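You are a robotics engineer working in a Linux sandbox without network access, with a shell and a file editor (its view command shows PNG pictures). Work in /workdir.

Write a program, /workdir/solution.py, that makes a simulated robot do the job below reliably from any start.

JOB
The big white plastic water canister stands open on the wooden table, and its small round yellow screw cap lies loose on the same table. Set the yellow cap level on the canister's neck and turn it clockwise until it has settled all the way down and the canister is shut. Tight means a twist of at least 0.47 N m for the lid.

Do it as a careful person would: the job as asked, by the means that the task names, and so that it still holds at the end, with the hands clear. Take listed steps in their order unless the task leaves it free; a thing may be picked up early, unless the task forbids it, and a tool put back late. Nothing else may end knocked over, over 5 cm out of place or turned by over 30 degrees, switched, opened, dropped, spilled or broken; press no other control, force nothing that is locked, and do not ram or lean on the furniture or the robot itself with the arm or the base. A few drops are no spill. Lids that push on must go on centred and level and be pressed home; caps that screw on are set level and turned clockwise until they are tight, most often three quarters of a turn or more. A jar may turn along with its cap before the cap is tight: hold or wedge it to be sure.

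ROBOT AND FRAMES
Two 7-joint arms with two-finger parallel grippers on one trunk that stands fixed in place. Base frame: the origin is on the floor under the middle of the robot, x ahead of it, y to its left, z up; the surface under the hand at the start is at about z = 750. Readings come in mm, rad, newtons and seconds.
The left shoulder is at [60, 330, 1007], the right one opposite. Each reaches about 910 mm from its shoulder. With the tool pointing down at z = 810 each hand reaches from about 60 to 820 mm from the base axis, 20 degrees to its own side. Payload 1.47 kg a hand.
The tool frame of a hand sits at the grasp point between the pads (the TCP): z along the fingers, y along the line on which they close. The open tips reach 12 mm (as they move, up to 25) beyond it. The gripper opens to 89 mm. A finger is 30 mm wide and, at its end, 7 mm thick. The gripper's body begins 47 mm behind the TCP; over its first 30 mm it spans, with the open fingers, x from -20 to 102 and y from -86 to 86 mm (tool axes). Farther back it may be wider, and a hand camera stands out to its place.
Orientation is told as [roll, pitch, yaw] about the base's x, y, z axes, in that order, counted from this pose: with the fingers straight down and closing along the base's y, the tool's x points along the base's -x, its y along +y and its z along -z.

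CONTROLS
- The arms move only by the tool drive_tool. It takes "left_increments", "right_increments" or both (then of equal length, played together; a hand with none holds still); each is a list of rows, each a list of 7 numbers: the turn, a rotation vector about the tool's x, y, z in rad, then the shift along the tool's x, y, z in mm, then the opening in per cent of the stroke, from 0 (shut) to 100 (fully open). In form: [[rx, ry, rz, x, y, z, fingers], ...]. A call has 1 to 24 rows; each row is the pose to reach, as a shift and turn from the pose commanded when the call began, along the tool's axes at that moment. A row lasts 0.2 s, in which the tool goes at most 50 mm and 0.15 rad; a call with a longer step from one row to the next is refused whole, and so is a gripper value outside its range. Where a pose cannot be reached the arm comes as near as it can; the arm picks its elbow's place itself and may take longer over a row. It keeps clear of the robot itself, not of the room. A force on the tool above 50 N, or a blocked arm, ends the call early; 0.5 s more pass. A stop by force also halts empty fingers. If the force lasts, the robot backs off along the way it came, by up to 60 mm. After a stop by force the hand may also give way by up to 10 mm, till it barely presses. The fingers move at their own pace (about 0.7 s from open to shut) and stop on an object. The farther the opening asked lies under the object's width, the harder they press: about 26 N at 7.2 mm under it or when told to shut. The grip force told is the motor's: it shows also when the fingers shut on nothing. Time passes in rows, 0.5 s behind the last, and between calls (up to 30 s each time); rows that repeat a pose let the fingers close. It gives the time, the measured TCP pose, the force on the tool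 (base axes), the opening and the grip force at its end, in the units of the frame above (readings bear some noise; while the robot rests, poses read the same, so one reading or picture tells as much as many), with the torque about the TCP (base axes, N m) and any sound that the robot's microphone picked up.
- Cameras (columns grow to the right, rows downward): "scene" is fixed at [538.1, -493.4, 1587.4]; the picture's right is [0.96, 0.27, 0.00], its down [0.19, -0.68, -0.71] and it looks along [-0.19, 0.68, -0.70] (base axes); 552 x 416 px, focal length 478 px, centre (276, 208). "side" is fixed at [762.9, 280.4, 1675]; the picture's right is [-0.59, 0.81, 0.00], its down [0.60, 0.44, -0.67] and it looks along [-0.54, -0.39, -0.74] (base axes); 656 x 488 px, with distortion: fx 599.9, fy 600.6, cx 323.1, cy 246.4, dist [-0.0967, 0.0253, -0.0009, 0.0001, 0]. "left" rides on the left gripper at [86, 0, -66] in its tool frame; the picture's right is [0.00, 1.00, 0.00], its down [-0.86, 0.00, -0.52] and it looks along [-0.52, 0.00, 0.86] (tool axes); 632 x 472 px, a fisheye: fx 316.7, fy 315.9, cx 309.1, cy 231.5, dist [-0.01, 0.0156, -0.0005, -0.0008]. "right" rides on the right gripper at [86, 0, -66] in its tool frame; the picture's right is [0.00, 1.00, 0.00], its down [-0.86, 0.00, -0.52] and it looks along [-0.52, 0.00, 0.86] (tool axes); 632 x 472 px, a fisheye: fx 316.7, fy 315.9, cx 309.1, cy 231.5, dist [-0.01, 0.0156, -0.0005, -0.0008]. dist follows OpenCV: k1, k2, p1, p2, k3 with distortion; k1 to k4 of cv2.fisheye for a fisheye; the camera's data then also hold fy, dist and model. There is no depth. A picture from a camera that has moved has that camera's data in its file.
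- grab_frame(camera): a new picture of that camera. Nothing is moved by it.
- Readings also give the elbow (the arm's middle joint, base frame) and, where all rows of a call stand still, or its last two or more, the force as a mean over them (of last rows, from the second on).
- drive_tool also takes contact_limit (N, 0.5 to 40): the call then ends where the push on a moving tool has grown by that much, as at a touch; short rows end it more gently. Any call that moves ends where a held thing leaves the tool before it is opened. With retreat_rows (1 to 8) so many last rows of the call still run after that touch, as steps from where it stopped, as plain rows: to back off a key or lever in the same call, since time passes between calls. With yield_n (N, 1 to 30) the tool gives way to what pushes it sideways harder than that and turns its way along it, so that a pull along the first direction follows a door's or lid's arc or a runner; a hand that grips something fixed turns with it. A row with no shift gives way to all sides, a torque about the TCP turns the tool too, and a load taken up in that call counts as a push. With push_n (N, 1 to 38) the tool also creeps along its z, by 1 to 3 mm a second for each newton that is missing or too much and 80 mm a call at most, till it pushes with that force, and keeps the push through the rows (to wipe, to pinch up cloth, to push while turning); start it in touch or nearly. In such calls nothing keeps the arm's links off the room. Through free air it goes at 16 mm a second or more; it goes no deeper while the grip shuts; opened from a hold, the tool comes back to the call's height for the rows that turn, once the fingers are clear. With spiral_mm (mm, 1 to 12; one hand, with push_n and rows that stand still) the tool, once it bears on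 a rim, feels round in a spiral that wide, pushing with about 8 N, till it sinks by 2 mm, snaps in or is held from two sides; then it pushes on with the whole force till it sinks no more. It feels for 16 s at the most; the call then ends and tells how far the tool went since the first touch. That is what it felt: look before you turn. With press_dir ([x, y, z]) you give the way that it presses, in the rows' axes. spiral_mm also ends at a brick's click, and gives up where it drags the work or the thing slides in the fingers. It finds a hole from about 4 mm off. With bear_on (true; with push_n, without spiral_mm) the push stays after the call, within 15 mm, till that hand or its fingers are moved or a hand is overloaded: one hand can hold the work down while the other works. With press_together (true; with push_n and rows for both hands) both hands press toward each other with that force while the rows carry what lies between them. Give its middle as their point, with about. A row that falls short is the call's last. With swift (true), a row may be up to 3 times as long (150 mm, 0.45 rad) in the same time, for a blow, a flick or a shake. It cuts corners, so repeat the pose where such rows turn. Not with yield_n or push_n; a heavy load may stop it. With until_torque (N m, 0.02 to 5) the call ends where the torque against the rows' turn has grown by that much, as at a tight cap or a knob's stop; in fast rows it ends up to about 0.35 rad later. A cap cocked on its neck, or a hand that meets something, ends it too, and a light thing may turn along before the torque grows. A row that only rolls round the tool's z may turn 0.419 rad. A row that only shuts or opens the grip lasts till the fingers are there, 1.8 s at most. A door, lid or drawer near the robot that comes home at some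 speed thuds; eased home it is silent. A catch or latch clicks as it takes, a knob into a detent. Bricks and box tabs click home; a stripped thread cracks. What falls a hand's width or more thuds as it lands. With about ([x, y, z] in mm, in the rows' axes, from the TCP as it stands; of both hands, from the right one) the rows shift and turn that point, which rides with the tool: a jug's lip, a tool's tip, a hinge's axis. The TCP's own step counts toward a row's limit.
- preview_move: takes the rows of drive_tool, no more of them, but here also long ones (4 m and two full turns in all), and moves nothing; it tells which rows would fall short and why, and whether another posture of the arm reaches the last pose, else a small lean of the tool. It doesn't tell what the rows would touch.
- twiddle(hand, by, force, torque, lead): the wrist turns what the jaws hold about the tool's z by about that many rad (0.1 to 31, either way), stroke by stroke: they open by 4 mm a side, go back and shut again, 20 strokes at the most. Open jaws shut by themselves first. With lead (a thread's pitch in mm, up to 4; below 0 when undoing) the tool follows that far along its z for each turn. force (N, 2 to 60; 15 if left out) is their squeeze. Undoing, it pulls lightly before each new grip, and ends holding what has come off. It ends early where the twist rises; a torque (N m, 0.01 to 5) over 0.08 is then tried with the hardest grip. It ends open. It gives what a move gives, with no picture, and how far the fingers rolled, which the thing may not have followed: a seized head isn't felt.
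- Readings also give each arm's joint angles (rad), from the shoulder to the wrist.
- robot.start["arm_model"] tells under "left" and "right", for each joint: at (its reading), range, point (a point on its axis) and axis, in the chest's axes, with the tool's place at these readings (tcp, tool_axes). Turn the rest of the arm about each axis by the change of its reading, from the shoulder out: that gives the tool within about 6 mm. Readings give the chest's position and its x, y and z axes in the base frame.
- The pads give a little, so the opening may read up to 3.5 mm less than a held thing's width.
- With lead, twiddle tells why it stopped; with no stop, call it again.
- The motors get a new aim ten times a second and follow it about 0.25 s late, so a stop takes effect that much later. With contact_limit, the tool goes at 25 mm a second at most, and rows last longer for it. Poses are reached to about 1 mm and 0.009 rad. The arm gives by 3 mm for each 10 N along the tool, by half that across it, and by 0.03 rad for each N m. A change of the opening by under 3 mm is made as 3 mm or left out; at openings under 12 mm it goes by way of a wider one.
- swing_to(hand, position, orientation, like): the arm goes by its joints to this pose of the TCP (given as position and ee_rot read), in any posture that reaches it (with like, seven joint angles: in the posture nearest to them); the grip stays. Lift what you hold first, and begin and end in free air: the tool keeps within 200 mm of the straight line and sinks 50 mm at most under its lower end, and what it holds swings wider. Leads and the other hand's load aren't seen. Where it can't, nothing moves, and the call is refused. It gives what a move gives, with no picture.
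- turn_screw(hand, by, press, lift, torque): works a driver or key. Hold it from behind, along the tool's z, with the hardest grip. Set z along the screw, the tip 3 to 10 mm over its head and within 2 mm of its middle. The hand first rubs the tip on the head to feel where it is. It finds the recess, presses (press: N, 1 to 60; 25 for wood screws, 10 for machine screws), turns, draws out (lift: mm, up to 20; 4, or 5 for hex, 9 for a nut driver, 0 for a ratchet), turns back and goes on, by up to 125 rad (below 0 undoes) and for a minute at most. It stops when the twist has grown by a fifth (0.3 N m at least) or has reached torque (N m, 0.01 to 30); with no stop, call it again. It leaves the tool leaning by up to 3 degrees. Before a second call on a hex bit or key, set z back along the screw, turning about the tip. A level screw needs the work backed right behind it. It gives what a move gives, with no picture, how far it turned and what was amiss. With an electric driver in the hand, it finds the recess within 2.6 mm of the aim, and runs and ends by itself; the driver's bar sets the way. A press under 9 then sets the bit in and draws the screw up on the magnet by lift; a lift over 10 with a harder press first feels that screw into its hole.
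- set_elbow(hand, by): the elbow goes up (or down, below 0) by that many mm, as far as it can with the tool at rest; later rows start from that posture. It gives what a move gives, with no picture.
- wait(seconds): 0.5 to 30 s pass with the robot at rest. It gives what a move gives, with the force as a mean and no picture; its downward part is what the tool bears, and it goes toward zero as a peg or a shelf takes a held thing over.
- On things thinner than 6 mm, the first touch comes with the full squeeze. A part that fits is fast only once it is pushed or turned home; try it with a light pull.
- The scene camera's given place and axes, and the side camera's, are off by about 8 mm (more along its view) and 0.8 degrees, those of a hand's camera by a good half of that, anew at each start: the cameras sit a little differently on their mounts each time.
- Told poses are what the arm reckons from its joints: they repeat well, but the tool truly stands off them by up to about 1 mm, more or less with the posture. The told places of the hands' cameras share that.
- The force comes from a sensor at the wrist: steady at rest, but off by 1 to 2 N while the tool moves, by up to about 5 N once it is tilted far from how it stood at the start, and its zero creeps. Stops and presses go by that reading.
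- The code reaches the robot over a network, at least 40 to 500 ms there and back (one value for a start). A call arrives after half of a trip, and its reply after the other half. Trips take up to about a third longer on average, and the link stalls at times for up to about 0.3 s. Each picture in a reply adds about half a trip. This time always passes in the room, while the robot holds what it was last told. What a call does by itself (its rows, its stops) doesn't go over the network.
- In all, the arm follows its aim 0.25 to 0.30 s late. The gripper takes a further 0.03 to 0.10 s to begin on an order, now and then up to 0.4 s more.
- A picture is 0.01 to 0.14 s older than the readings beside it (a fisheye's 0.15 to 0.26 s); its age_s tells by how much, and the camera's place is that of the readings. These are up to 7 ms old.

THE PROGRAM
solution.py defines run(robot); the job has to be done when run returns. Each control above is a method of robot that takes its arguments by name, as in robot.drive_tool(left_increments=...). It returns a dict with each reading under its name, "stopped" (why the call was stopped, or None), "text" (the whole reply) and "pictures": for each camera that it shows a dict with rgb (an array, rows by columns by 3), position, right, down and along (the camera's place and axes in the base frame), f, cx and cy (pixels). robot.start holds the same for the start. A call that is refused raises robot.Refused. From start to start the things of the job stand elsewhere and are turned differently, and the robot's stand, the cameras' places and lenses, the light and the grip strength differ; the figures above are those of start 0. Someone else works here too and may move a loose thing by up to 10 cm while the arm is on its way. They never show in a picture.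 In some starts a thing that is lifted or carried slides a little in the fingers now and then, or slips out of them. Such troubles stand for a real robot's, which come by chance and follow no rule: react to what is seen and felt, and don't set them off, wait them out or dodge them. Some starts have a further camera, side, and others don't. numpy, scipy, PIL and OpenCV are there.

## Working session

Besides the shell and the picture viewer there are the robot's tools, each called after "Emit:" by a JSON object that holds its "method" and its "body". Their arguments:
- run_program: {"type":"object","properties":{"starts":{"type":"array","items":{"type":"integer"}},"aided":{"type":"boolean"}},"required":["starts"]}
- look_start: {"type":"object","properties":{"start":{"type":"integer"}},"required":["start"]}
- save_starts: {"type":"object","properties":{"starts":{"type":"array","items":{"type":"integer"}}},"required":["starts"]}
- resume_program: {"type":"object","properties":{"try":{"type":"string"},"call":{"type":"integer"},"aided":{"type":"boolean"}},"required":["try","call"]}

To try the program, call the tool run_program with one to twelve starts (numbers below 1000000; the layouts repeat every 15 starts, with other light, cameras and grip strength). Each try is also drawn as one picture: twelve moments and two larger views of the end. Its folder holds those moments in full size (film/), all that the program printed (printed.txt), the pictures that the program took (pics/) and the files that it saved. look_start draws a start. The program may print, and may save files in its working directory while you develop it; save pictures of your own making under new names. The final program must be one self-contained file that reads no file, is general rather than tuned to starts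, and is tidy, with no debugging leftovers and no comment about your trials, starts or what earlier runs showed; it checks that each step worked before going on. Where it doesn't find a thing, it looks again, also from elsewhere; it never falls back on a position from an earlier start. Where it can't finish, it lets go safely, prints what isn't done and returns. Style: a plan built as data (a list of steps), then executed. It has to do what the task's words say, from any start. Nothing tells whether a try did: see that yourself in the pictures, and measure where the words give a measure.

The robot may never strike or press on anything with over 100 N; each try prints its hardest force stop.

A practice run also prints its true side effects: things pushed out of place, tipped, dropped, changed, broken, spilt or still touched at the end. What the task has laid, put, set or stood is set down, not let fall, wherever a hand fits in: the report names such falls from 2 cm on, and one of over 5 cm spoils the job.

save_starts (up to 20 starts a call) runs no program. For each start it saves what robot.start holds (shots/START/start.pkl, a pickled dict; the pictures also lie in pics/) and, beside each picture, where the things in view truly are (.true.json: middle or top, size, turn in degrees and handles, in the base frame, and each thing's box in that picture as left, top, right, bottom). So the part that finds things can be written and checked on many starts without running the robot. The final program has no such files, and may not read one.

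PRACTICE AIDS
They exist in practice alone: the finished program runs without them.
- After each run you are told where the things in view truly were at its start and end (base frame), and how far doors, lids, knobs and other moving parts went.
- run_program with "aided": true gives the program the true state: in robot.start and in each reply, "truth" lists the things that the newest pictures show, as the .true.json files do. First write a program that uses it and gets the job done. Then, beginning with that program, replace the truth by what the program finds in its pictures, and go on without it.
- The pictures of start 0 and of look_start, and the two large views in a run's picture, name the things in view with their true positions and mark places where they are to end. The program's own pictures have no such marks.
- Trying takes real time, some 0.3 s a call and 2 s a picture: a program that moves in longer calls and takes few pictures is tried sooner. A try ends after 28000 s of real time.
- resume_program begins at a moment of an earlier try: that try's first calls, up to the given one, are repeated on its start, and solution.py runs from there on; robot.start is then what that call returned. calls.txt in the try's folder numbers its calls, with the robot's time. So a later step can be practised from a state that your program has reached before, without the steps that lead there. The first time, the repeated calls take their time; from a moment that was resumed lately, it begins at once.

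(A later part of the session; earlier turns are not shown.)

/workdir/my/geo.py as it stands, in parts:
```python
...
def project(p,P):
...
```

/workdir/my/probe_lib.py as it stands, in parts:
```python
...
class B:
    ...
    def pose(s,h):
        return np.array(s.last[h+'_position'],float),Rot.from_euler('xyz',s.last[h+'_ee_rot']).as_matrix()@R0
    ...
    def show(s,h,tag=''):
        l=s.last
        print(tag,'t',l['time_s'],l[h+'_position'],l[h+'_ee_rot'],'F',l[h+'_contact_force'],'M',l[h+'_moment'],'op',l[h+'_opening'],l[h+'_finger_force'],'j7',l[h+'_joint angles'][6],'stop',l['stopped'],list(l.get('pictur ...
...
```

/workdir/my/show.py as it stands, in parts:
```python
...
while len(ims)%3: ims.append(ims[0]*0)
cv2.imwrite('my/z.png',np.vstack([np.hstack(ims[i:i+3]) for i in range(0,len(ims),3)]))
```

```bash
cd /workdir; cat > my/t2.py <<'E'
import pickle, json, numpy as np, cv2, sys
sys.path.insert(0,'my')
from geo import *
caps={0:(510,-120),1:(453,-122),2:(508,-170),3:(510,-122),4:(507,-174),5:(458,33),6:(456,-69),7:(508,-66),8:(565,-170),9:(562,-178),10:(455,-164),11:(455,-122),12:(459,-173),13:(458,-120),14:(511,-120)}
for s in range(15):
    d=pickle.load(open(f'shots/{s}/start.pkl','rb'))
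    t=json.load(open(f'shots/{s}/pics/000_right.true.json'))['things'][0]
    o=[]
    for c in ['left','right']:
        p=d['pictures'][c]
        hsv=cv2.cvtColor(cv2.GaussianBlur(p['rgb'],(0,0),1),cv2.COLOR_RGB2HSV_FULL).astype(float);hsv[...,0]*=360/256
        def at(P):
            uv=project(p,P).round().astype(int);return hsv[uv[:,1].clip(0,471),uv[:,0].clip(0,631)]
        g=np.stack(np.meshgrid(np.arange(300,400,5),np.arange(-200,-50,5),[750]),-1).reshape(-1,3)
        a=at(g);
        x,y,_=t['centre']
        g=np.stack(np.meshgrid(np.arange(-30,31,5)+x,np.arange(-30,31,5)+y,[800,850,900]),-1).reshape(-1,3)
        w=at(g)
        g=np.stack(np.meshgrid(np.arange(-8,9,2)+x,np.arange(-8,9,2)+y,[1018]),-1).reshape(-1,3)
        m=at(g)
        f=lambda a,q:np.percentile(a,q).round().astype(int).tolist()
        o.append(f"wood H{f(a[:,0],[2,98])} S{f(a[:,1],[2,98])} V{f(a[:,2],[2,98])} can S{f(w[:,1],[50,95])} V{f(w[:,2],[5,50,95])} mouth S{f(m[:,1],[50])} V{f(m[:,2],[50,90])}")
    R=Rot.from_euler('xyz',d['right_ee_rot']).as_matrix()@np.diag([-1,1,-1.])
    print(s,o[1],(R.T@(p['position']-d['right_position'])).round(1),(R.T@p['along']).round(3))
E
python3 my/t2.py
```

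```text
0 wood H[18, 21] S[113, 140] V[120, 146] can S[2, 17] V[168, 250, 255] mouth S[4] V[128, 162] [ 87.6   0.2 -66.2] [-0.518  0.001  0.856]
1 wood H[15, 18] S[124, 151] V[136, 167] can S[30, 41] V[133, 176, 255] mouth S[18] V[218, 253] [ 86.4  -0.9 -66.6] [-0.517  0.     0.856]
2 wood H[17, 21] S[118, 143] V[96, 139] can S[6, 13] V[139, 175, 236] mouth S[5] V[157, 174] [ 87.   -1.2 -65.8] [-0.517 -0.001  0.856]
3 wood H[18, 22] S[115, 145] V[83, 109] can S[3, 27] V[123, 187, 206] mouth S[16] V[36, 63] [ 86.9   1.2 -65.7] [-0.517  0.001  0.856]
4 wood H[18, 22] S[129, 152] V[80, 121] can S[17, 31] V[163, 213, 245] mouth S[27] V[96, 130] [ 85.4  -1.3 -66.1] [-0.519  0.001  0.855]
5 wood H[17, 21] S[106, 128] V[98, 134] can S[18, 24] V[143, 213, 253] mouth S[19] V[138, 179] [ 87.    1.1 -66.2] [-0.518  0.     0.855]
6 wood H[17, 20] S[139, 156] V[97, 131] can S[28, 41] V[98, 128, 209] mouth S[25] V[131, 163] [ 85.3   0.4 -66.1] [-0.516 -0.002  0.856]
7 wood H[18, 20] S[152, 167] V[111, 149] can S[52, 61] V[169, 188, 233] mouth S[52] V[156, 181] [ 87.3   0.7 -66.3] [-0.517 -0.     0.856]
8 wood H[18, 22] S[126, 165] V[79, 104] can S[44, 53] V[96, 137, 196] mouth S[47] V[107, 120] [ 87.    1.  -66.3] [-0.518 -0.001  0.855]
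9 wood H[17, 20] S[120, 148] V[117, 157] can S[28, 32] V[152, 197, 255] mouth S[23] V[148, 154] [ 87.3  -0.7 -66.1] [-0.518  0.     0.855]
10 wood H[18, 24] S[111, 161] V[59, 77] can S[15, 40] V[77, 128, 147] mouth S[23] V[94, 124] [ 87.3   0.4 -66.1] [-0.519  0.001  0.855]
11 wood H[17, 20] S[120, 146] V[103, 129] can S[19, 32] V[105, 138, 233] mouth S[19] V[148, 231] [ 87.4   1.4 -66. ] [-0.518 -0.     0.856]
12 wood H[15, 20] S[102, 146] V[76, 114] can S[23, 28] V[103, 122, 151] mouth S[13] V[73, 88] [ 85.3   0.5 -66. ] [-0.517 -0.001  0.856]
13 wood H[15, 21] S[107, 138] V[100, 125] can S[10, 13] V[170, 204, 250] mouth S[7] V[125, 137] [ 87.2  -0.7 -65.9] [-0.517  0.001  0.856]
14 wood H[20, 22] S[131, 158] V[111, 128] can S[42, 51] V[126, 177, 237] mouth S[95] V[98, 115] [ 87.2   0.4 -66.2] [-0.518  0.001  0.856]
```

```bash
cd /workdir; cat > my/t3.py <<'E'
import pickle, json, numpy as np, cv2, sys
sys.path.insert(0,'my')
from geo import *
# hand silhouette on the tool's x-z plane (start 2) and y-z plane (start 11)
out=[]
for s,hand,plane in [(2,'left','xz'),(11,'left','yz')]:
    d=pickle.load(open(f'shots/{s}/start.pkl','rb'))
    p=d['pictures']['scene'];print(p['position'],d[hand+'_position'])
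    R=Rot.from_euler('xyz',d[hand+'_ee_rot']).as_matrix()@np.diag([-1,1,-1.])
    a,z=np.meshgrid(np.arange(-130,130,1/3),np.arange(-230,40,1/3))
    P=np.zeros(a.shape+(3,));P[...,2]=z;P[...,0 if plane=='xz' else 1]=a
    uv=project(p,P.reshape(-1,3)@R.T+d[hand+'_position']).reshape(a.shape+(2,)).astype(np.float32)
    im=cv2.remap(p['rgb'][:,:,::-1],uv[...,0],uv[...,1],cv2.INTER_CUBIC)
    for v in range(-120,130,20):
        cv2.line(im,((v+130)*3,0),((v+130)*3,2000),(0,255,0),1);cv2.putText(im,str(v),((v+130)*3,800),0,0.5,(0,0,255),1)
    for v in range(-220,40,20):
        cv2.line(im,(0,(v+230)*3),(2000,(v+230)*3),(0,255,0),1);cv2.putText(im,str(v),(0,(v+230)*3),0,0.5,(0,0,255),1)
    out.append(im)
cv2.imwrite('my/z.png',np.hstack(out))
E
python3 my/t3.py
```

```text
[ 351.4  643.7 1426.5] [376.5, 107.7, 1179.0]
[ 859.8   87.1 1632.1] [341.2, 192.1, 1223.8]
```

View /workdir/my/z.png

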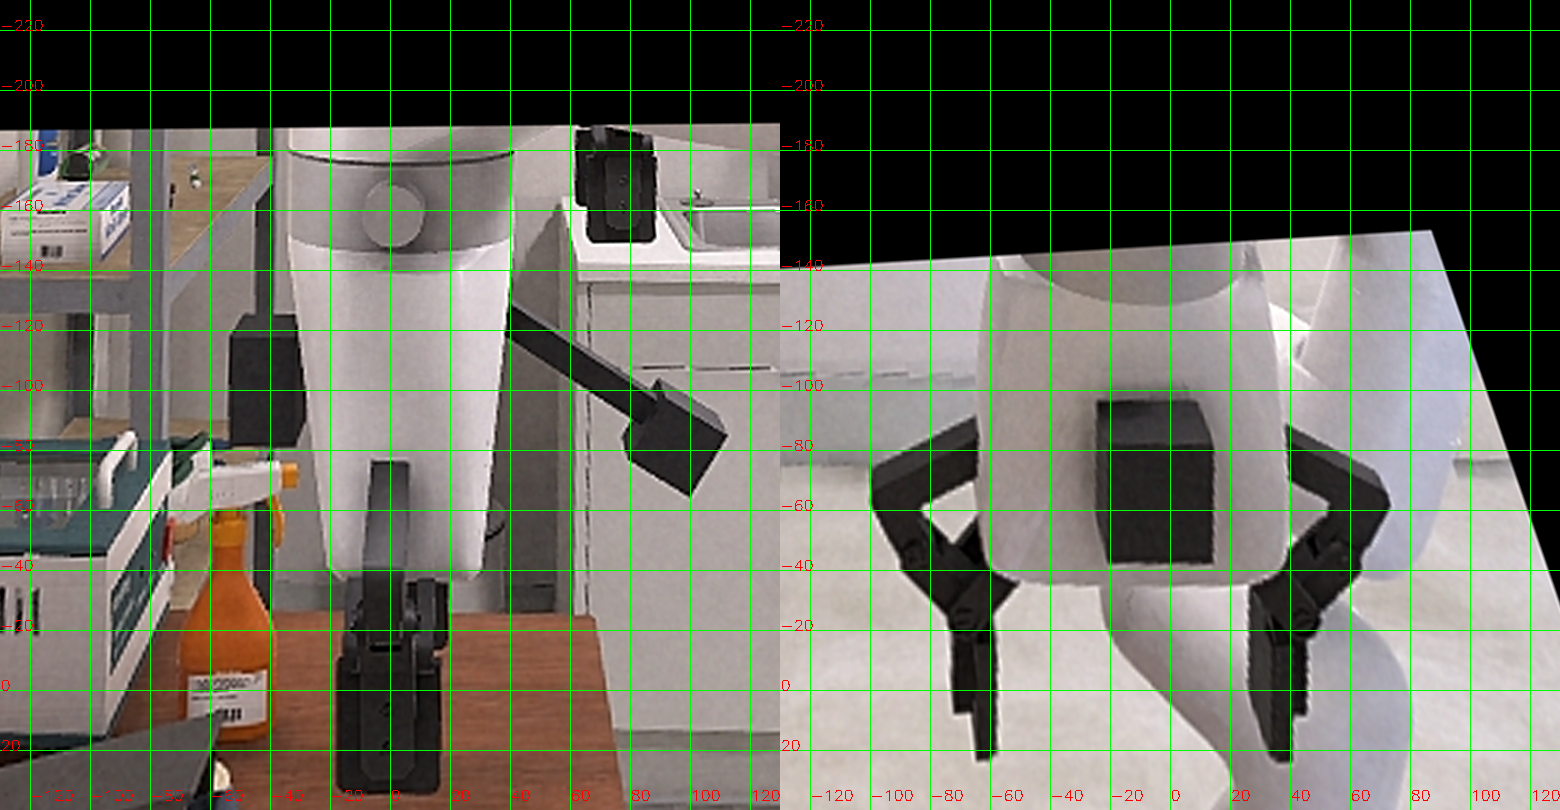

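```bash
cd /workdir; mkdir -p src; cat > src/a_head.py <<'E'
"""Screw the loose yellow cap onto the white water canister.

Lengths are in mm, angles in rad, forces in N and torques in N m; places are in the base frame.
"""
from collections import Counter, namedtuple

import cv2
import numpy as np
from scipy import ndimage
from scipy.optimize import least_squares
from scipy.spatial.transform import Rotation

# The things of the job.
TABLE_Z = 750.0
CAN_HEIGHT = 268.0
CAN_INNER_RADIUS = 55.0          # largest upright cylinder inside the body
CAN_OUTER_RADIUS = 105.0         # smallest one around it
MOUTH_RADIUS = 19.3
CAP_RADIUS = 23.8
CAP_HEIGHT = 22.0
WORK_AREA = ((200.0, 820.0), (-560.0, 480.0))
WOOD_TINT = np.array([1.0, 0.66, 0.50])      # the table's colour under neutral light

UP = np.array([0.0, 0.0, 1.0])


class Trouble(Exception):
    """A step did not work; `resume` names the step to go on from, if not the step's usual one."""

    def __init__(self, what, resume=None):
        super().__init__(what)
        self.resume = resume


def wrap(angle):
    return (angle + np.pi) % (2 * np.pi) - np.pi


def circle(count):
    """Level unit vectors, evenly spread."""
    angles = np.arange(count) * 2 * np.pi / count
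    return np.column_stack([np.cos(angles), np.sin(angles), np.zeros(count)])


def level_grid(xs, ys, z):
    """Points of a level grid, indexed [x, y]."""
    x, y = np.meshgrid(xs, ys, indexing="ij")
    return np.stack([x, y, np.full(x.shape, float(z))], axis=-1)


def apart(a, b):
    """Level distance between places."""
    return np.linalg.norm((np.asarray(a) - np.asarray(b))[..., :2], axis=-1)

E
cat > src/b_vision.py <<'E'

# ---------------------------------------------------------------- pictures

class View:
    """One picture with its camera model and its colour masks."""

    def __init__(self, picture, mount=None):
        self.told_position = np.array(picture["position"], float)
        self.told_axes = np.column_stack([picture[k] for k in ("right", "down", "along")]).astype(float)
        self.focal = np.array([picture["f"], picture.get("fy", picture["f"])], float)
        self.centre = np.array([picture["cx"], picture["cy"]], float)
        self.dist = np.array(picture.get("dist", np.zeros(5)), float)
        self.fisheye = picture.get("model") == "fisheye"
        self.set_mount(np.zeros(6) if mount is None else mount)
        self._classify(np.asarray(picture["rgb"]))

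    def set_mount(self, mount):
        """Correct the told camera by a shift and a turn in its own axes."""
        self.position = self.told_position + self.told_axes @ mount[:3]
        self.axes = self.told_axes @ Rotation.from_rotvec(mount[3:]).as_matrix()

    def _classify(self, rgb):
        """Balance the colours on the table's wood, then tell wood, white and cap yellow apart."""
        rgb = cv2.GaussianBlur(rgb.astype(np.float32), (0, 0), 0.8)
        hue, sat, val = cv2.split(cv2.cvtColor(rgb, cv2.COLOR_RGB2HSV))
        brown = (hue > 8) & (hue < 30) & (sat > 0.36) & (val > 25)
        wood = np.median(rgb[brown], axis=0) if brown.mean() > 0.02 else 120.0 * WOOD_TINT
        balanced = (rgb * WOOD_TINT / wood).astype(np.float32)
        hue, sat, val = cv2.split(cv2.cvtColor(balanced, cv2.COLOR_RGB2HSV))
        self.light = np.log(rgb.mean(axis=2) + 10.0)
        self.wood = (hue > 5) & (hue < 32) & (sat > 0.22) & (val > 0.15) & (val < 1.9)
        self.white = (sat < 0.2) & (val > 0.8)
        self.yellow = (hue > 33) & (hue < 54) & (sat > 0.45) & (val > 0.5)

    def _bend(self, r):
        """The lens's radial factor at an angle (fisheye) or a tangent (other lenses) r."""
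        terms = self.dist[:4] if self.fisheye else self.dist[[0, 1, 4]]
        return 1.0 + sum(k * r ** (2 * i + 2) for i, k in enumerate(terms))

    def project(self, points):
        local = (np.asarray(points, float) - self.position) @ self.axes
        side = np.maximum(np.linalg.norm(local[..., :2], axis=-1), 1e-9)
        angle = np.arctan2(side, local[..., 2])
        r = np.minimum(angle, 1.6) if self.fisheye else np.tan(np.minimum(angle, 1.0))
        return local[..., :2] * (r * self._bend(r) / side)[..., None] * self.focal + self.centre

    def rays(self, pixels):
        flat = (np.asarray(pixels, float) - self.centre) / self.focal
        bent = np.maximum(np.linalg.norm(flat, axis=-1, keepdims=True), 1e-9)
        r = bent
        for _ in range(6):
            r = bent / self._bend(r)
        angle = r if self.fisheye else np.arctan(r)
        return np.concatenate([flat / bent * np.sin(angle), np.cos(angle)], axis=-1) @ self.axes.T

    def on_level(self, pixels, z):
        rays = self.rays(pixels)
        return self.position + rays * (z - self.position[2]) / np.minimum(rays[..., 2:], -1e-3)

    def sample(self, layer, points, outside=0.0):
        """The values of a mask or layer where these points show."""
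        pixels = self.project(points)
        return ndimage.map_coordinates(layer.astype(np.float32), [pixels[..., 1], pixels[..., 0]],
                                       order=1, cval=outside)


# ---------------------------------------------------------------- the canister

def find_canister(views):
    """Rough place of the mouth: over a tall white body that stands on wood. None if there is none."""
    (x0, x1), (y0, y1) = WORK_AREA
    spots = level_grid(np.arange(x0, x1, 10.0), np.arange(y0, y1, 10.0), TABLE_Z)
    body = np.vstack([circle(8) * 0.9 * CAN_INNER_RADIUS + UP * z for z in (10, 70, 130, 190)])
    around = circle(16) * (CAN_OUTER_RADIUS + 10)
    scores = []
    for view in views:
        white = view.sample(view.white, spots[:, :, None] + body).mean(axis=2)
        wood = view.sample(view.wood, spots[:, :, None] + around).mean(axis=2)
        scores.append(white * np.minimum(wood / 0.25, 1.0))
    score = ndimage.gaussian_filter(np.mean(scores, axis=0), 1.5)
    best = np.unravel_index(score.argmax(), score.shape)
    return spots[best] + UP * CAN_HEIGHT if score[best] > 0.6 else None


def find_mouth(view, guess, reach):
    """The dark round mouth within `reach` of a guess, as (middle, pixels on its rim), or None."""
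    half = reach + MOUTH_RADIUS + 4
    steps = np.arange(-half, half + 0.5)
    plane = level_grid(steps, steps, 0) + guess
    light = view.sample(view.light, plane)
    score = np.zeros(light.shape)
    for way in circle(36)[:, :2]:
        outer = ndimage.shift(light, -way * (MOUTH_RADIUS + 2), order=1, mode="nearest")
        inner = ndimage.shift(light, -way * (MOUTH_RADIUS - 2), order=1, mode="nearest")
        score += np.clip(outer - inner, -0.05, 0.2)
    score[apart(plane, guess) > reach] = 0
    middle = plane[np.unravel_index(score.argmax(), score.shape)]

    for span in (2.5, 1.2):
        edge = rim_points(view, middle, span)
        if len(edge) < 18:
            return None
        fit = least_squares(lambda xy: apart(edge, [*xy, 0]) - MOUTH_RADIUS, middle[:2],
                            loss="cauchy", f_scale=0.4)
        middle = np.array([*fit.x, guess[2]])
    on_rim = np.abs(fit.fun - np.median(fit.fun)) < 0.6
    hidden = view.sample(view.yellow, middle + circle(72) * MOUTH_RADIUS) > 0.5
    if on_rim.sum() < max(18, 0.55 * (~hidden).sum()):
        return None
    return middle, view.project(edge[on_rim])


def rim_points(view, middle, span):
    """Where the picture turns from dark to light, within `span` of the mouth's expected rim."""
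    radii = MOUTH_RADIUS + np.arange(-span, span + 0.05, 0.1)
    spokes = middle + circle(72)[:, None] * radii[:, None]
    out = circle(72)[:, None] * 0.6
    rise = view.sample(view.light, spokes + out) - view.sample(view.light, spokes - out)
    peak = rise.argmax(axis=1)
    clear = view.sample(view.yellow, spokes + 3 * out).max(axis=1) < 0.1
    clear &= view.sample(view.yellow, spokes - 3 * out).max(axis=1) < 0.1
    good = clear & (rise.max(axis=1) > 0.04) & (peak > 0) & (peak < len(radii) - 1)
    return spokes[np.arange(72), peak][good]


def calibrate(sightings, guess):
    """Fit the mouth's place and the camera's mount error to (view, rim pixels) from several poses.

    Returns the place, the mount error and the worst view's misfit.
    """
    start = np.r_[guess[:2], TABLE_Z + CAN_HEIGHT, np.zeros(6)]
    doubt = np.array([1e3, 1e3, 5.0, 4.0, 4.0, 4.0, 0.008, 0.008, 0.008])

    def misfits(x):
        for view, _ in sightings:
            view.set_mount(x[3:])
        return [apart(view.on_level(rim, x[2]), x[:3]) - MOUTH_RADIUS for view, rim in sightings]

    fit = least_squares(lambda x: np.concatenate([*misfits(x), (x - start) / doubt]), start, x_scale=doubt)
    return fit.x[:3], fit.x[3:], max(np.sqrt(np.mean(m ** 2)) for m in misfits(fit.x))

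E
cat > my/t4.py <<'E'
import pickle, json, time
exec(open('src/a_head.py').read()+open('src/b_vision.py').read())
ims=[]
for s in range(15):
    d=pickle.load(open(f'shots/{s}/start.pkl','rb'))
    t=json.load(open(f'shots/{s}/pics/000_right.true.json'))['things'][0]
    t0=time.time()
    vs=[View(d['pictures'][c]) for c in('left','right')]
    m=find_canister(vs)
    print(s,None if m is None else (m-t['centre'])[:2],round(time.time()-t0,2))
    v=vs[s%2]
    im=d['pictures'][('left','right')[s%2]]['rgb'][:,:,::-1]//3
    im[v.wood]=(0,80,0);im[v.white]=(255,255,255);im[v.yellow]=(0,255,255)
    ims.append(cv2.resize(im,(474,354)))
cv2.imwrite('my/z.png',np.vstack([np.hstack(ims[i*4:i*4+4]) for i in range(3)]))
sh=pickle.load(open('runs/002_start0/shots.pkl','rb'))
sg=[]
for x in sh[:6]:
    v=View(x['pic']);r=find_mouth(v,np.array([480,100,1018.]),45)
    print(r[0].round(1),len(r[1]),np.mean(apart(v.on_level(r[1],1018),r[0])).round(2));sg.append((v,r[1]))
print(calibrate(sg,r[0]))
E
python3 my/t4.py
```

```text
0 [  7. -14.] 0.14
1 [2. 1.] 0.12
2 [16. 13.] 0.11
3 [-6. -7.] 0.12
4 [ 0. -3.] 0.11
5 [14.  8.] 0.12
6 [18. 20.] 0.13
7 [18.  5.] 0.13
8 [22. 14.] 0.13
9 [8. 2.] 0.12
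10 [ 6. -3.] 0.12
11 [ 4. 12.] 0.12
12 [ 95. 434.] 0.12
13 [ 6. -2.] 0.12
14 [13. 12.] 0.12Traceback (most recent call last):
  File "/workdir/my/t4.py", line 20, in <module>
    print(r[0].round(1),len(r[1]),np.mean(apart(v.on_level(r[1],1018),r[0])).round(2));sg.append((v,r[1]))
          ~^^^
TypeError: 'NoneType' object is not subscriptable
```

View /workdir/my/z.png

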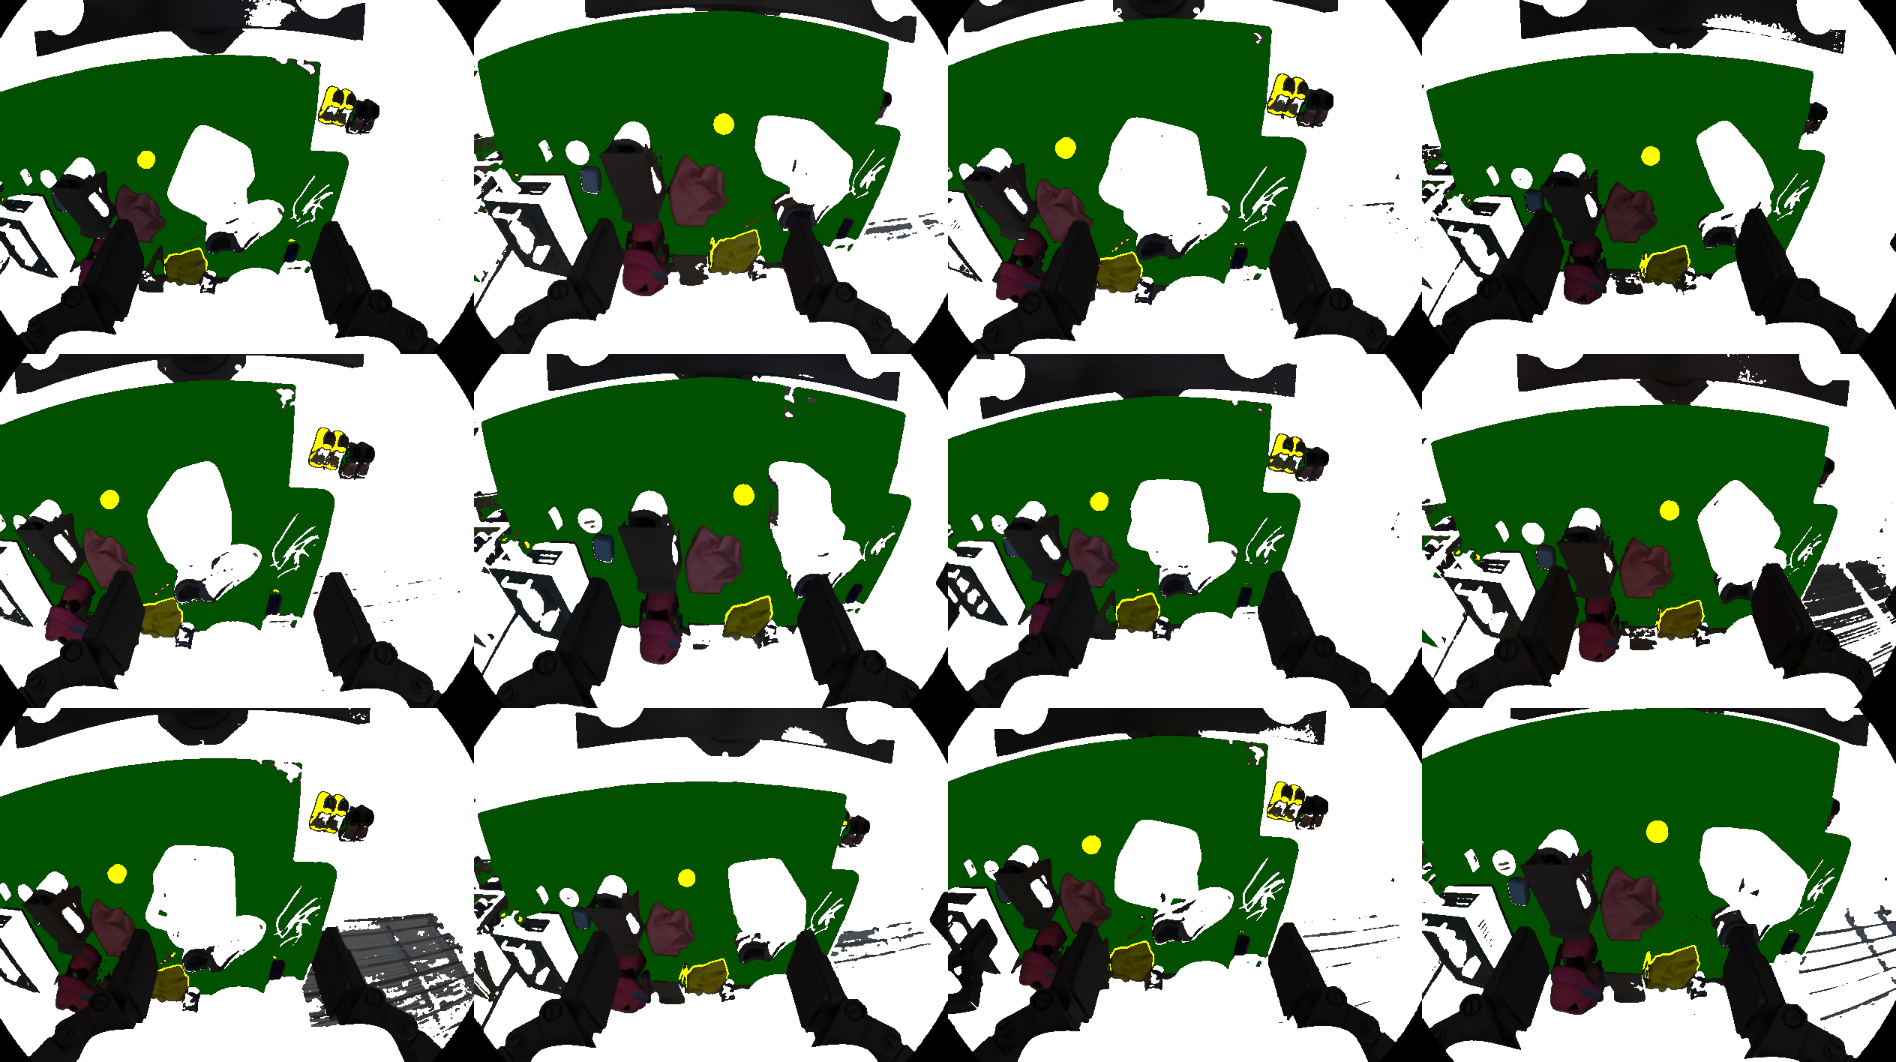

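```bash
cd /workdir; cat > my/t5.py <<'E'
import pickle, json, time
exec(open('src/a_head.py').read()+open('src/b_vision.py').read())
sh=pickle.load(open('runs/002_start0/shots.pkl','rb'))
ims=[]
for x in sh[:6]:
    v=View(x['pic'])
    st=np.arange(-35,35,0.125)
    pl=level_grid(st,st,1018)+[493,84,0]
    im=np.dstack([v.sample(x['pic']['rgb'][...,k],pl) for k in(2,1,0)]).astype(np.uint8).copy()
    e=rim_points(v,np.array([493,84,1018.]),6)
    f=least_squares(lambda q:apart(e,[q[0],q[1],0])-q[2],[493,84,19],loss='cauchy',f_scale=0.3)
    print(f.x.round(2),len(e),(abs(f.fun)<0.5).sum())
    for p in e: cv2.circle(im,(int((p[1]-84+35)*8),int((p[0]-493+35)*8)),2,(0,0,255),-1)
    ims.append(im)
cv2.imwrite('my/z.png',np.vstack([np.hstack(ims[i*3:i*3+3]) for i in range(2)]))
E
python3 my/t5.py
```

```text
[491.37  81.48  19.42] 70 42
[490.19  82.17  19.58] 68 42
[489.55  84.23  19.63] 67 55
[490.56  86.6   19.58] 65 57
[493.7   86.43  19.48] 72 66
[495.51  83.83  19.47] 72 66
```

View /workdir/my/z.png

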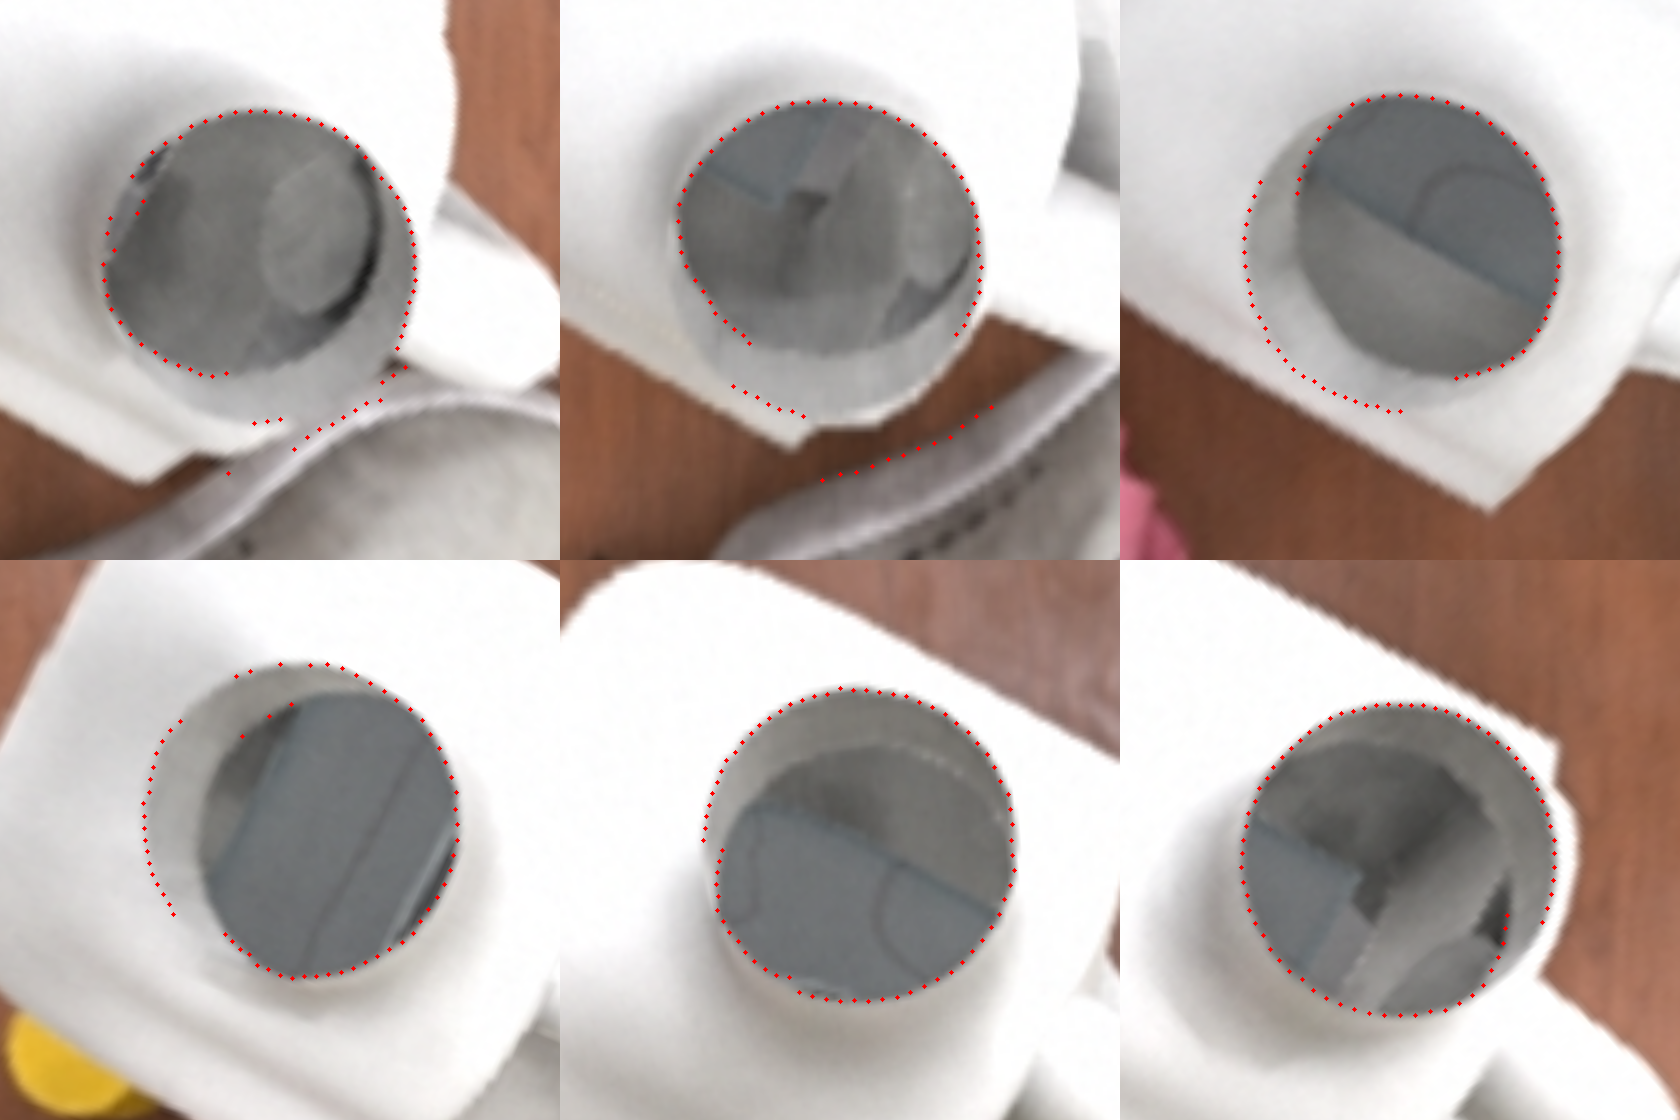

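```bash
cd /workdir; python3 - <<'E'
s=open('src/a_head.py').read()
s=s.replace("MOUTH_RADIUS = 19.3","MOUTH_RADIUS = 19.5")
open('src/a_head.py','w').write(s)
s=open('src/b_vision.py').read()
a=s.index("def find_canister");b=s.index("def rim_points")
s=s[:a]+'''def find_canisters(views):
    """Rough places where the mouth may be, best first: over a tall white body with wood around it."""
    (x0, x1), (y0, y1) = WORK_AREA
    spots = level_grid(np.arange(x0, x1, 10.0), np.arange(y0, y1, 10.0), TABLE_Z)
    body = np.vstack([circle(8) * 0.9 * CAN_INNER_RADIUS + UP * z for z in (10, 70, 130, 190)])
    around = circle(24) * (CAN_OUTER_RADIUS + 10)
    white = np.mean([view.sample(view.white, spots[:, :, None] + body) for view in views], axis=(0, 3))
    wood = np.max([view.sample(view.wood, spots[:, :, None] + around) for view in views], axis=0)
    score = ndimage.gaussian_filter(white * np.minimum(wood.mean(axis=2) / 0.6, 1.0), 1.5)
    peaks = (score == ndimage.maximum_filter(score, 15)) & (score > 0.65)
    return list(spots[peaks][np.argsort(-score[peaks])] + UP * CAN_HEIGHT)


def find_mouth(view, guess, reach):
    """The dark round mouth within `reach` of a guess, as (middle, pixels on its rim), or None.

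    The search goes by the half of the rim nearer to the camera; the far half borders on the lit inner wall.
    """
    half = reach + MOUTH_RADIUS + 4
    steps = np.arange(-half, half + 0.5)
    plane = level_grid(steps, steps, 0) + guess
    light = view.sample(view.light, plane)
    score = np.zeros(light.shape)
    for way in circle(48):
        weight = 1.0 if way @ (view.position - guess) >= 0 else 0.25
        outer = ndimage.shift(light, -way[:2] * (MOUTH_RADIUS + 1.5), order=1, mode="nearest")
        inner = ndimage.shift(light, -way[:2] * (MOUTH_RADIUS - 1.5), order=1, mode="nearest")
        score += weight * np.clip(outer - inner, 0.0, 0.25)
    score[apart(plane, guess) > reach] = 0
    middle = plane[np.unravel_index(score.argmax(), score.shape)]

    for span in (2.0, 1.3):
        edge = rim_points(view, middle, span)
        if len(edge) < 20:
            return None
        fit = least_squares(lambda xy: apart(edge, xy) - MOUTH_RADIUS, middle[:2], loss="cauchy", f_scale=0.4)
        middle = np.array([*fit.x, guess[2]])
    on_rim = np.abs(fit.fun - np.median(fit.fun)) < 0.6
    in_sight = view.sample(view.yellow, middle + circle(72) * MOUTH_RADIUS) < 0.5
    if on_rim.sum() < max(20, 0.5 * in_sight.sum()):
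        return None
    return middle, view.project(edge[on_rim])


'''+s[b:]
s=s.replace("""        self.wood = (hue""","""        self.yellowness = balanced[..., 1] - balanced[..., 2]
        self.wood = (hue""")
s=s.replace("""        self.yellow = (hue > 33) & (hue < 54) & (sat > 0.45) & (val > 0.5)
""","""        self.yellow = ndimage.binary_opening((hue > 33) & (hue < 54) & (sat > 0.4) & (val > 0.5), np.ones((4, 4)))
""")
s=s.replace('''        pixels = self.project(points)
        return ndimage.map_coordinates(layer.astype(np.float32), [pixels[..., 1], pixels[..., 0]],
                                       order=1, cval=outside)
''','''        return read_pixels(layer, self.project(points))


def read_pixels(layer, pixels):
    return ndimage.map_coordinates(layer.astype(np.float32), [pixels[..., 1], pixels[..., 0]], order=1)
''').replace("def sample(self, layer, points, outside=0.0)","def sample(self, layer, points)")
s=s.replace('''    return np.linalg.norm((np.asarray(a)''','XX')
s+='''
# ---------------------------------------------------------------- the cap

CapSighting = namedtuple("CapSighting", "middle axis")
CAP_EDGES = np.vstack([circle(60) * (CAP_RADIUS - inset) + UP * (z - CAP_HEIGHT / 2)
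                       for inset, z in ((0.0, 0.0), (0.0, CAP_HEIGHT - 2.0), (1.2, CAP_HEIGHT))])
OUTWARD = circle(48)[:, :2]


def yellow_patches(view, z):
    """Yellow patches that would be about the cap's size with their middle at height z: (place, outline)."""
    outlines, _ = cv2.findContours(view.yellow.astype(np.uint8), cv2.RETR_EXTERNAL, cv2.CHAIN_APPROX_NONE)
    patches = []
    for outline in outlines:
        hull = cv2.convexHull(outline)
        moments = cv2.moments(hull)
        if moments["m00"] < 60:
            continue
        place = view.on_level(np.array([moments["m10"], moments["m01"]]) / moments["m00"], z)
        width = 2 * np.sqrt(moments["m00"] / np.pi) * np.linalg.norm(place - view.position) / view.focal[0]
        if 1.1 * CAP_RADIUS < width < 2.9 * CAP_RADIUS:
            patches.append((place, hull[:, 0].astype(float)))
    return patches


def find_caps(views, table_z):
    """Rough places where the cap may lie, best first: yellow patches of its size with wood around them."""
    (x0, x1), (y0, y1) = WORK_AREA
    found = []
    for view in views:
        for place, _ in yellow_patches(view, table_z + CAP_HEIGHT / 2):
            if x0 < place[0] < x1 and y0 < place[1] < y1:
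                wood = view.sample(view.wood, place + circle(24) * (CAP_RADIUS + 20)).mean()
                seen_by_all = np.mean([other.sample(other.yellow, place + circle(8) * 12) for other in views])
                found.append((wood + seen_by_all, place))
    return [place for score, place in sorted(found, key=lambda entry: -entry[0]) if score > 0.5]


def fit_cap(view, outline, pose, start):
    """Fit the cap's outline to a yellow patch. `pose` turns the free numbers into (middle, turn of the cap).

    Returns a CapSighting, or None if the patch does not have the cap's shape.
    """
    def extremes(x):
        middle, turn = pose(x)
        pixels = view.project(middle + turn.apply(CAP_EDGES))
        return pixels[(pixels @ OUTWARD.T).argmax(axis=0)]

    def solve(x, reach, use):
        return least_squares(lambda x: ((extremes(x) * OUTWARD).sum(axis=1) - reach)[use], x,
                             loss="cauchy", f_scale=0.7, x_scale="jac")

    fit = solve(start, (outline @ OUTWARD.T).max(axis=0) + 0.5, slice(None))
    for span in (5.0, 3.0):
        spokes = extremes(fit.x)[:, None] + OUTWARD[:, None] * np.arange(-span, span + 0.1, 0.2)[:, None]
        fall = (read_pixels(view.yellowness, spokes - OUTWARD[:, None])
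                - read_pixels(view.yellowness, spokes + OUTWARD[:, None]))
        clear = fall.max(axis=1) > 0.12
        if clear.sum() < 24:
            return None
        edge = spokes[np.arange(len(OUTWARD)), fall.argmax(axis=1)]
        fit = solve(fit.x, (edge * OUTWARD).sum(axis=1), clear)
    middle, turn = pose(fit.x)
    pixels_per_mm = view.focal[0] / np.linalg.norm(middle - view.position)
    if np.sum(np.abs(fit.fun) < 0.6 + 0.8 * pixels_per_mm) < 0.65 * len(OUTWARD):
        return None
    return CapSighting(middle, turn.apply(UP))


def level_cap(view, guess, reach):
    """The cap standing level within `reach` of a guess of its middle, at about that height, or None."""
    patches = sorted(yellow_patches(view, guess[2]), key=lambda patch: apart(patch[0], guess))
    for place, outline in patches:
        if apart(place, guess) < reach:
            cap = fit_cap(view, outline, lambda xy: (np.array([*xy, guess[2]]), Rotation.identity()), place[:2])
            if cap:
                return cap
    return None


def free_cap(view, guess, hinge):
    """The cap near a guess of its middle, free in place and free to tip about the direction `hinge`, or None."""
    patches = sorted(yellow_patches(view, guess[2]), key=lambda patch: apart(patch[0], guess))
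    if not patches or apart(patches[0][0], guess) > 1.5 * CAP_RADIUS:
        return None
    place, outline = patches[0]
    return fit_cap(view, outline, lambda x: (x[:3], Rotation.from_rotvec(hinge * x[3])), np.r_[place, 0.0])

'''
open('src/b_vision.py','w').write(s)
s=open('src/a_head.py').read()
s=s.replace("np.linalg.norm((np.asarray(a) - np.asarray(b))[..., :2], axis=-1)","np.linalg.norm(np.asarray(a)[..., :2] - np.asarray(b)[..., :2], axis=-1)")
open('src/a_head.py','w').write(s)
E
cat > my/t4.py <<'E'
import pickle, json, time
exec(open('src/a_head.py').read()+open('src/b_vision.py').read())
np.set_printoptions(precision=3,suppress=True,linewidth=200)
for s in range(15):
    d=pickle.load(open(f'shots/{s}/start.pkl','rb'))
    t=json.load(open(f'shots/{s}/pics/000_right.true.json'))['things'][0]
    vs=[View(d['pictures'][c]) for c in('left','right')]
    print(s,[(m-t['centre'])[:2] for m in find_canisters(vs)],[c[:2].round() for c in find_caps(vs,750)])
sh=pickle.load(open('runs/002_start0/shots.pkl','rb'))
sg=[]
for x in sh[:6]:
    v=View(x['pic']);r=find_mouth(v,np.array([480,100,1018.]),45)
    print(r[0].round(1),len(r[1]),np.mean(apart(v.on_level(r[1],1018),r[0])).round(2));sg.append((v,r[1]))
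c,mount,err=calibrate(sg,r[0]);print(c,mount,err)
for i in (9,10,14,18):
    v=View(sh[i]['pic'],mount);g=np.array([510,-120,761.]);print(level_cap(v,g,50),free_cap(v,g,v.axes[:,0]))
sh=pickle.load(open('runs/004_start0/shots.pkl','rb'))
for x in sh:
    if x['cam']!='right':continue
    v=View(x['pic'],mount);p=np.array(x['read']['right_position']);c=free_cap(v,p-[0,0,17.5],v.axes[:,0])
    R=Rotation.from_euler('xyz',x['read']['right_ee_rot']).as_matrix()@np.diag([-1,1,-1.])
    print(x['tag'],c and (R.T@(c.middle-p),R.T@c.axis))
E
python3 my/t4.py
```

```text
0 [array([  7., -14.]), array([-53., 316.])] [array([ 508., -124.]), array([ 515., -125.])]
1 [array([2., 1.]), array([ 82., 401.])] [array([ 449., -124.]), array([ 461., -122.])]
2 [array([6., 3.])] [array([ 507., -171.]), array([ 512., -171.])]
3 [array([-6., -7.]), array([-66., 313.]), array([144., 363.])] [array([ 511., -120.]), array([ 506., -124.])]
4 [array([ 0., -3.])] [array([ 504., -174.]), array([ 511., -175.])]
5 [array([14.,  8.])] [array([459.,  34.]), array([462.,  29.])]
6 [array([ 8., 10.])] [array([460., -71.]), array([456., -68.])]
7 [array([18.,  5.]), array([-82., 365.])] [array([510., -66.]), array([506., -66.])]
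8 [array([22., 14.]), array([-58., 294.])] [array([ 565., -171.]), array([ 569., -170.])]
9 [array([8., 2.]), array([-102.,  302.])] [array([ 563., -179.]), array([ 562., -178.])]
10 [array([ 6., -3.])] [array([ 454., -161.]), array([ 455., -166.])]
11 [array([4., 2.])] [array([ 455., -132.]), array([ 455., -112.])]
12 [array([-5.,  4.]), array([165., 374.])] [array([ 452., -172.]), array([ 469., -174.])]
13 [array([ 6., -2.]), array([136., 428.])] [array([ 458., -119.]), array([ 457., -120.])]
14 [array([13., 12.])] [array([ 516., -113.]), array([ 508., -127.])]
[ 491.4   81.5 1018. ] 57 19.42
[ 490.1   82.  1018. ] 62 19.5
[ 489.5   84.2 1018. ] 64 19.66
[ 490.6   86.6 1018. ] 67 19.59
[ 493.7   86.4 1018. ] 67 19.46
[ 495.5   83.8 1018. ] 71 19.45
[ 492.114   83.994 1018.133] [1.591 2.108 0.987 0.002 0.003 0.001] 0.3936830588541369
CapSighting(middle=array([ 515.403, -120.043,  761.   ]), axis=array([0., 0., 1.])) CapSighting(middle=array([ 520.268, -119.985,  742.045]), axis=array([0.333, 0.   , 0.943]))
CapSighting(middle=array([ 515.917, -120.081,  761.   ]), axis=array([0., 0., 1.])) CapSighting(middle=array([ 515.45 , -120.106,  762.149]), axis=array([ 0.028, -0.   ,  1.   ]))
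CapSighting(middle=array([ 508.384, -127.105,  761.   ]), axis=array([0., 0., 1.])) CapSighting(middle=array([ 508.523, -126.661,  762.139]), axis=array([ 0.   , -0.039,  0.999]))
CapSighting(middle=array([ 516.568, -119.637,  761.   ]), axis=array([0., 0., 1.])) CapSighting(middle=array([ 515.634, -119.828,  762.923]), axis=array([ 0.038, -0.   ,  0.999]))
pre (array([-5.8  ,  0.831, 15.363]), array([-0.019,  0.   , -1.   ]))
shut (array([-5.578,  0.374, 14.872]), array([-0.029,  0.   , -1.   ]))
up None
over (array([-5.892,  1.214, 15.388]), array([-0.025, -0.002, -1.   ]))
touch (array([-6.825,  0.996, 14.57 ]), array([-0.004,  0.002, -1.   ]))
turn0 (array([-6.492,  0.996, 14.277]), array([-0.025,  0.01 , -1.   ]))
turn4 (array([-6.25 , -0.748, 14.63 ]), array([-0.017,  0.012, -1.   ]))
turn8 (array([-7.156, -1.054, 14.549]), array([-0.018,  0.012, -1.   ]))
turn12 (array([-8.174, -0.231, 16.123]), array([-0.061,  0.014,  0.998]))
end (array([-8.426,  0.458, 14.805]), array([-0.003,  0.01 , -1.   ]))
```

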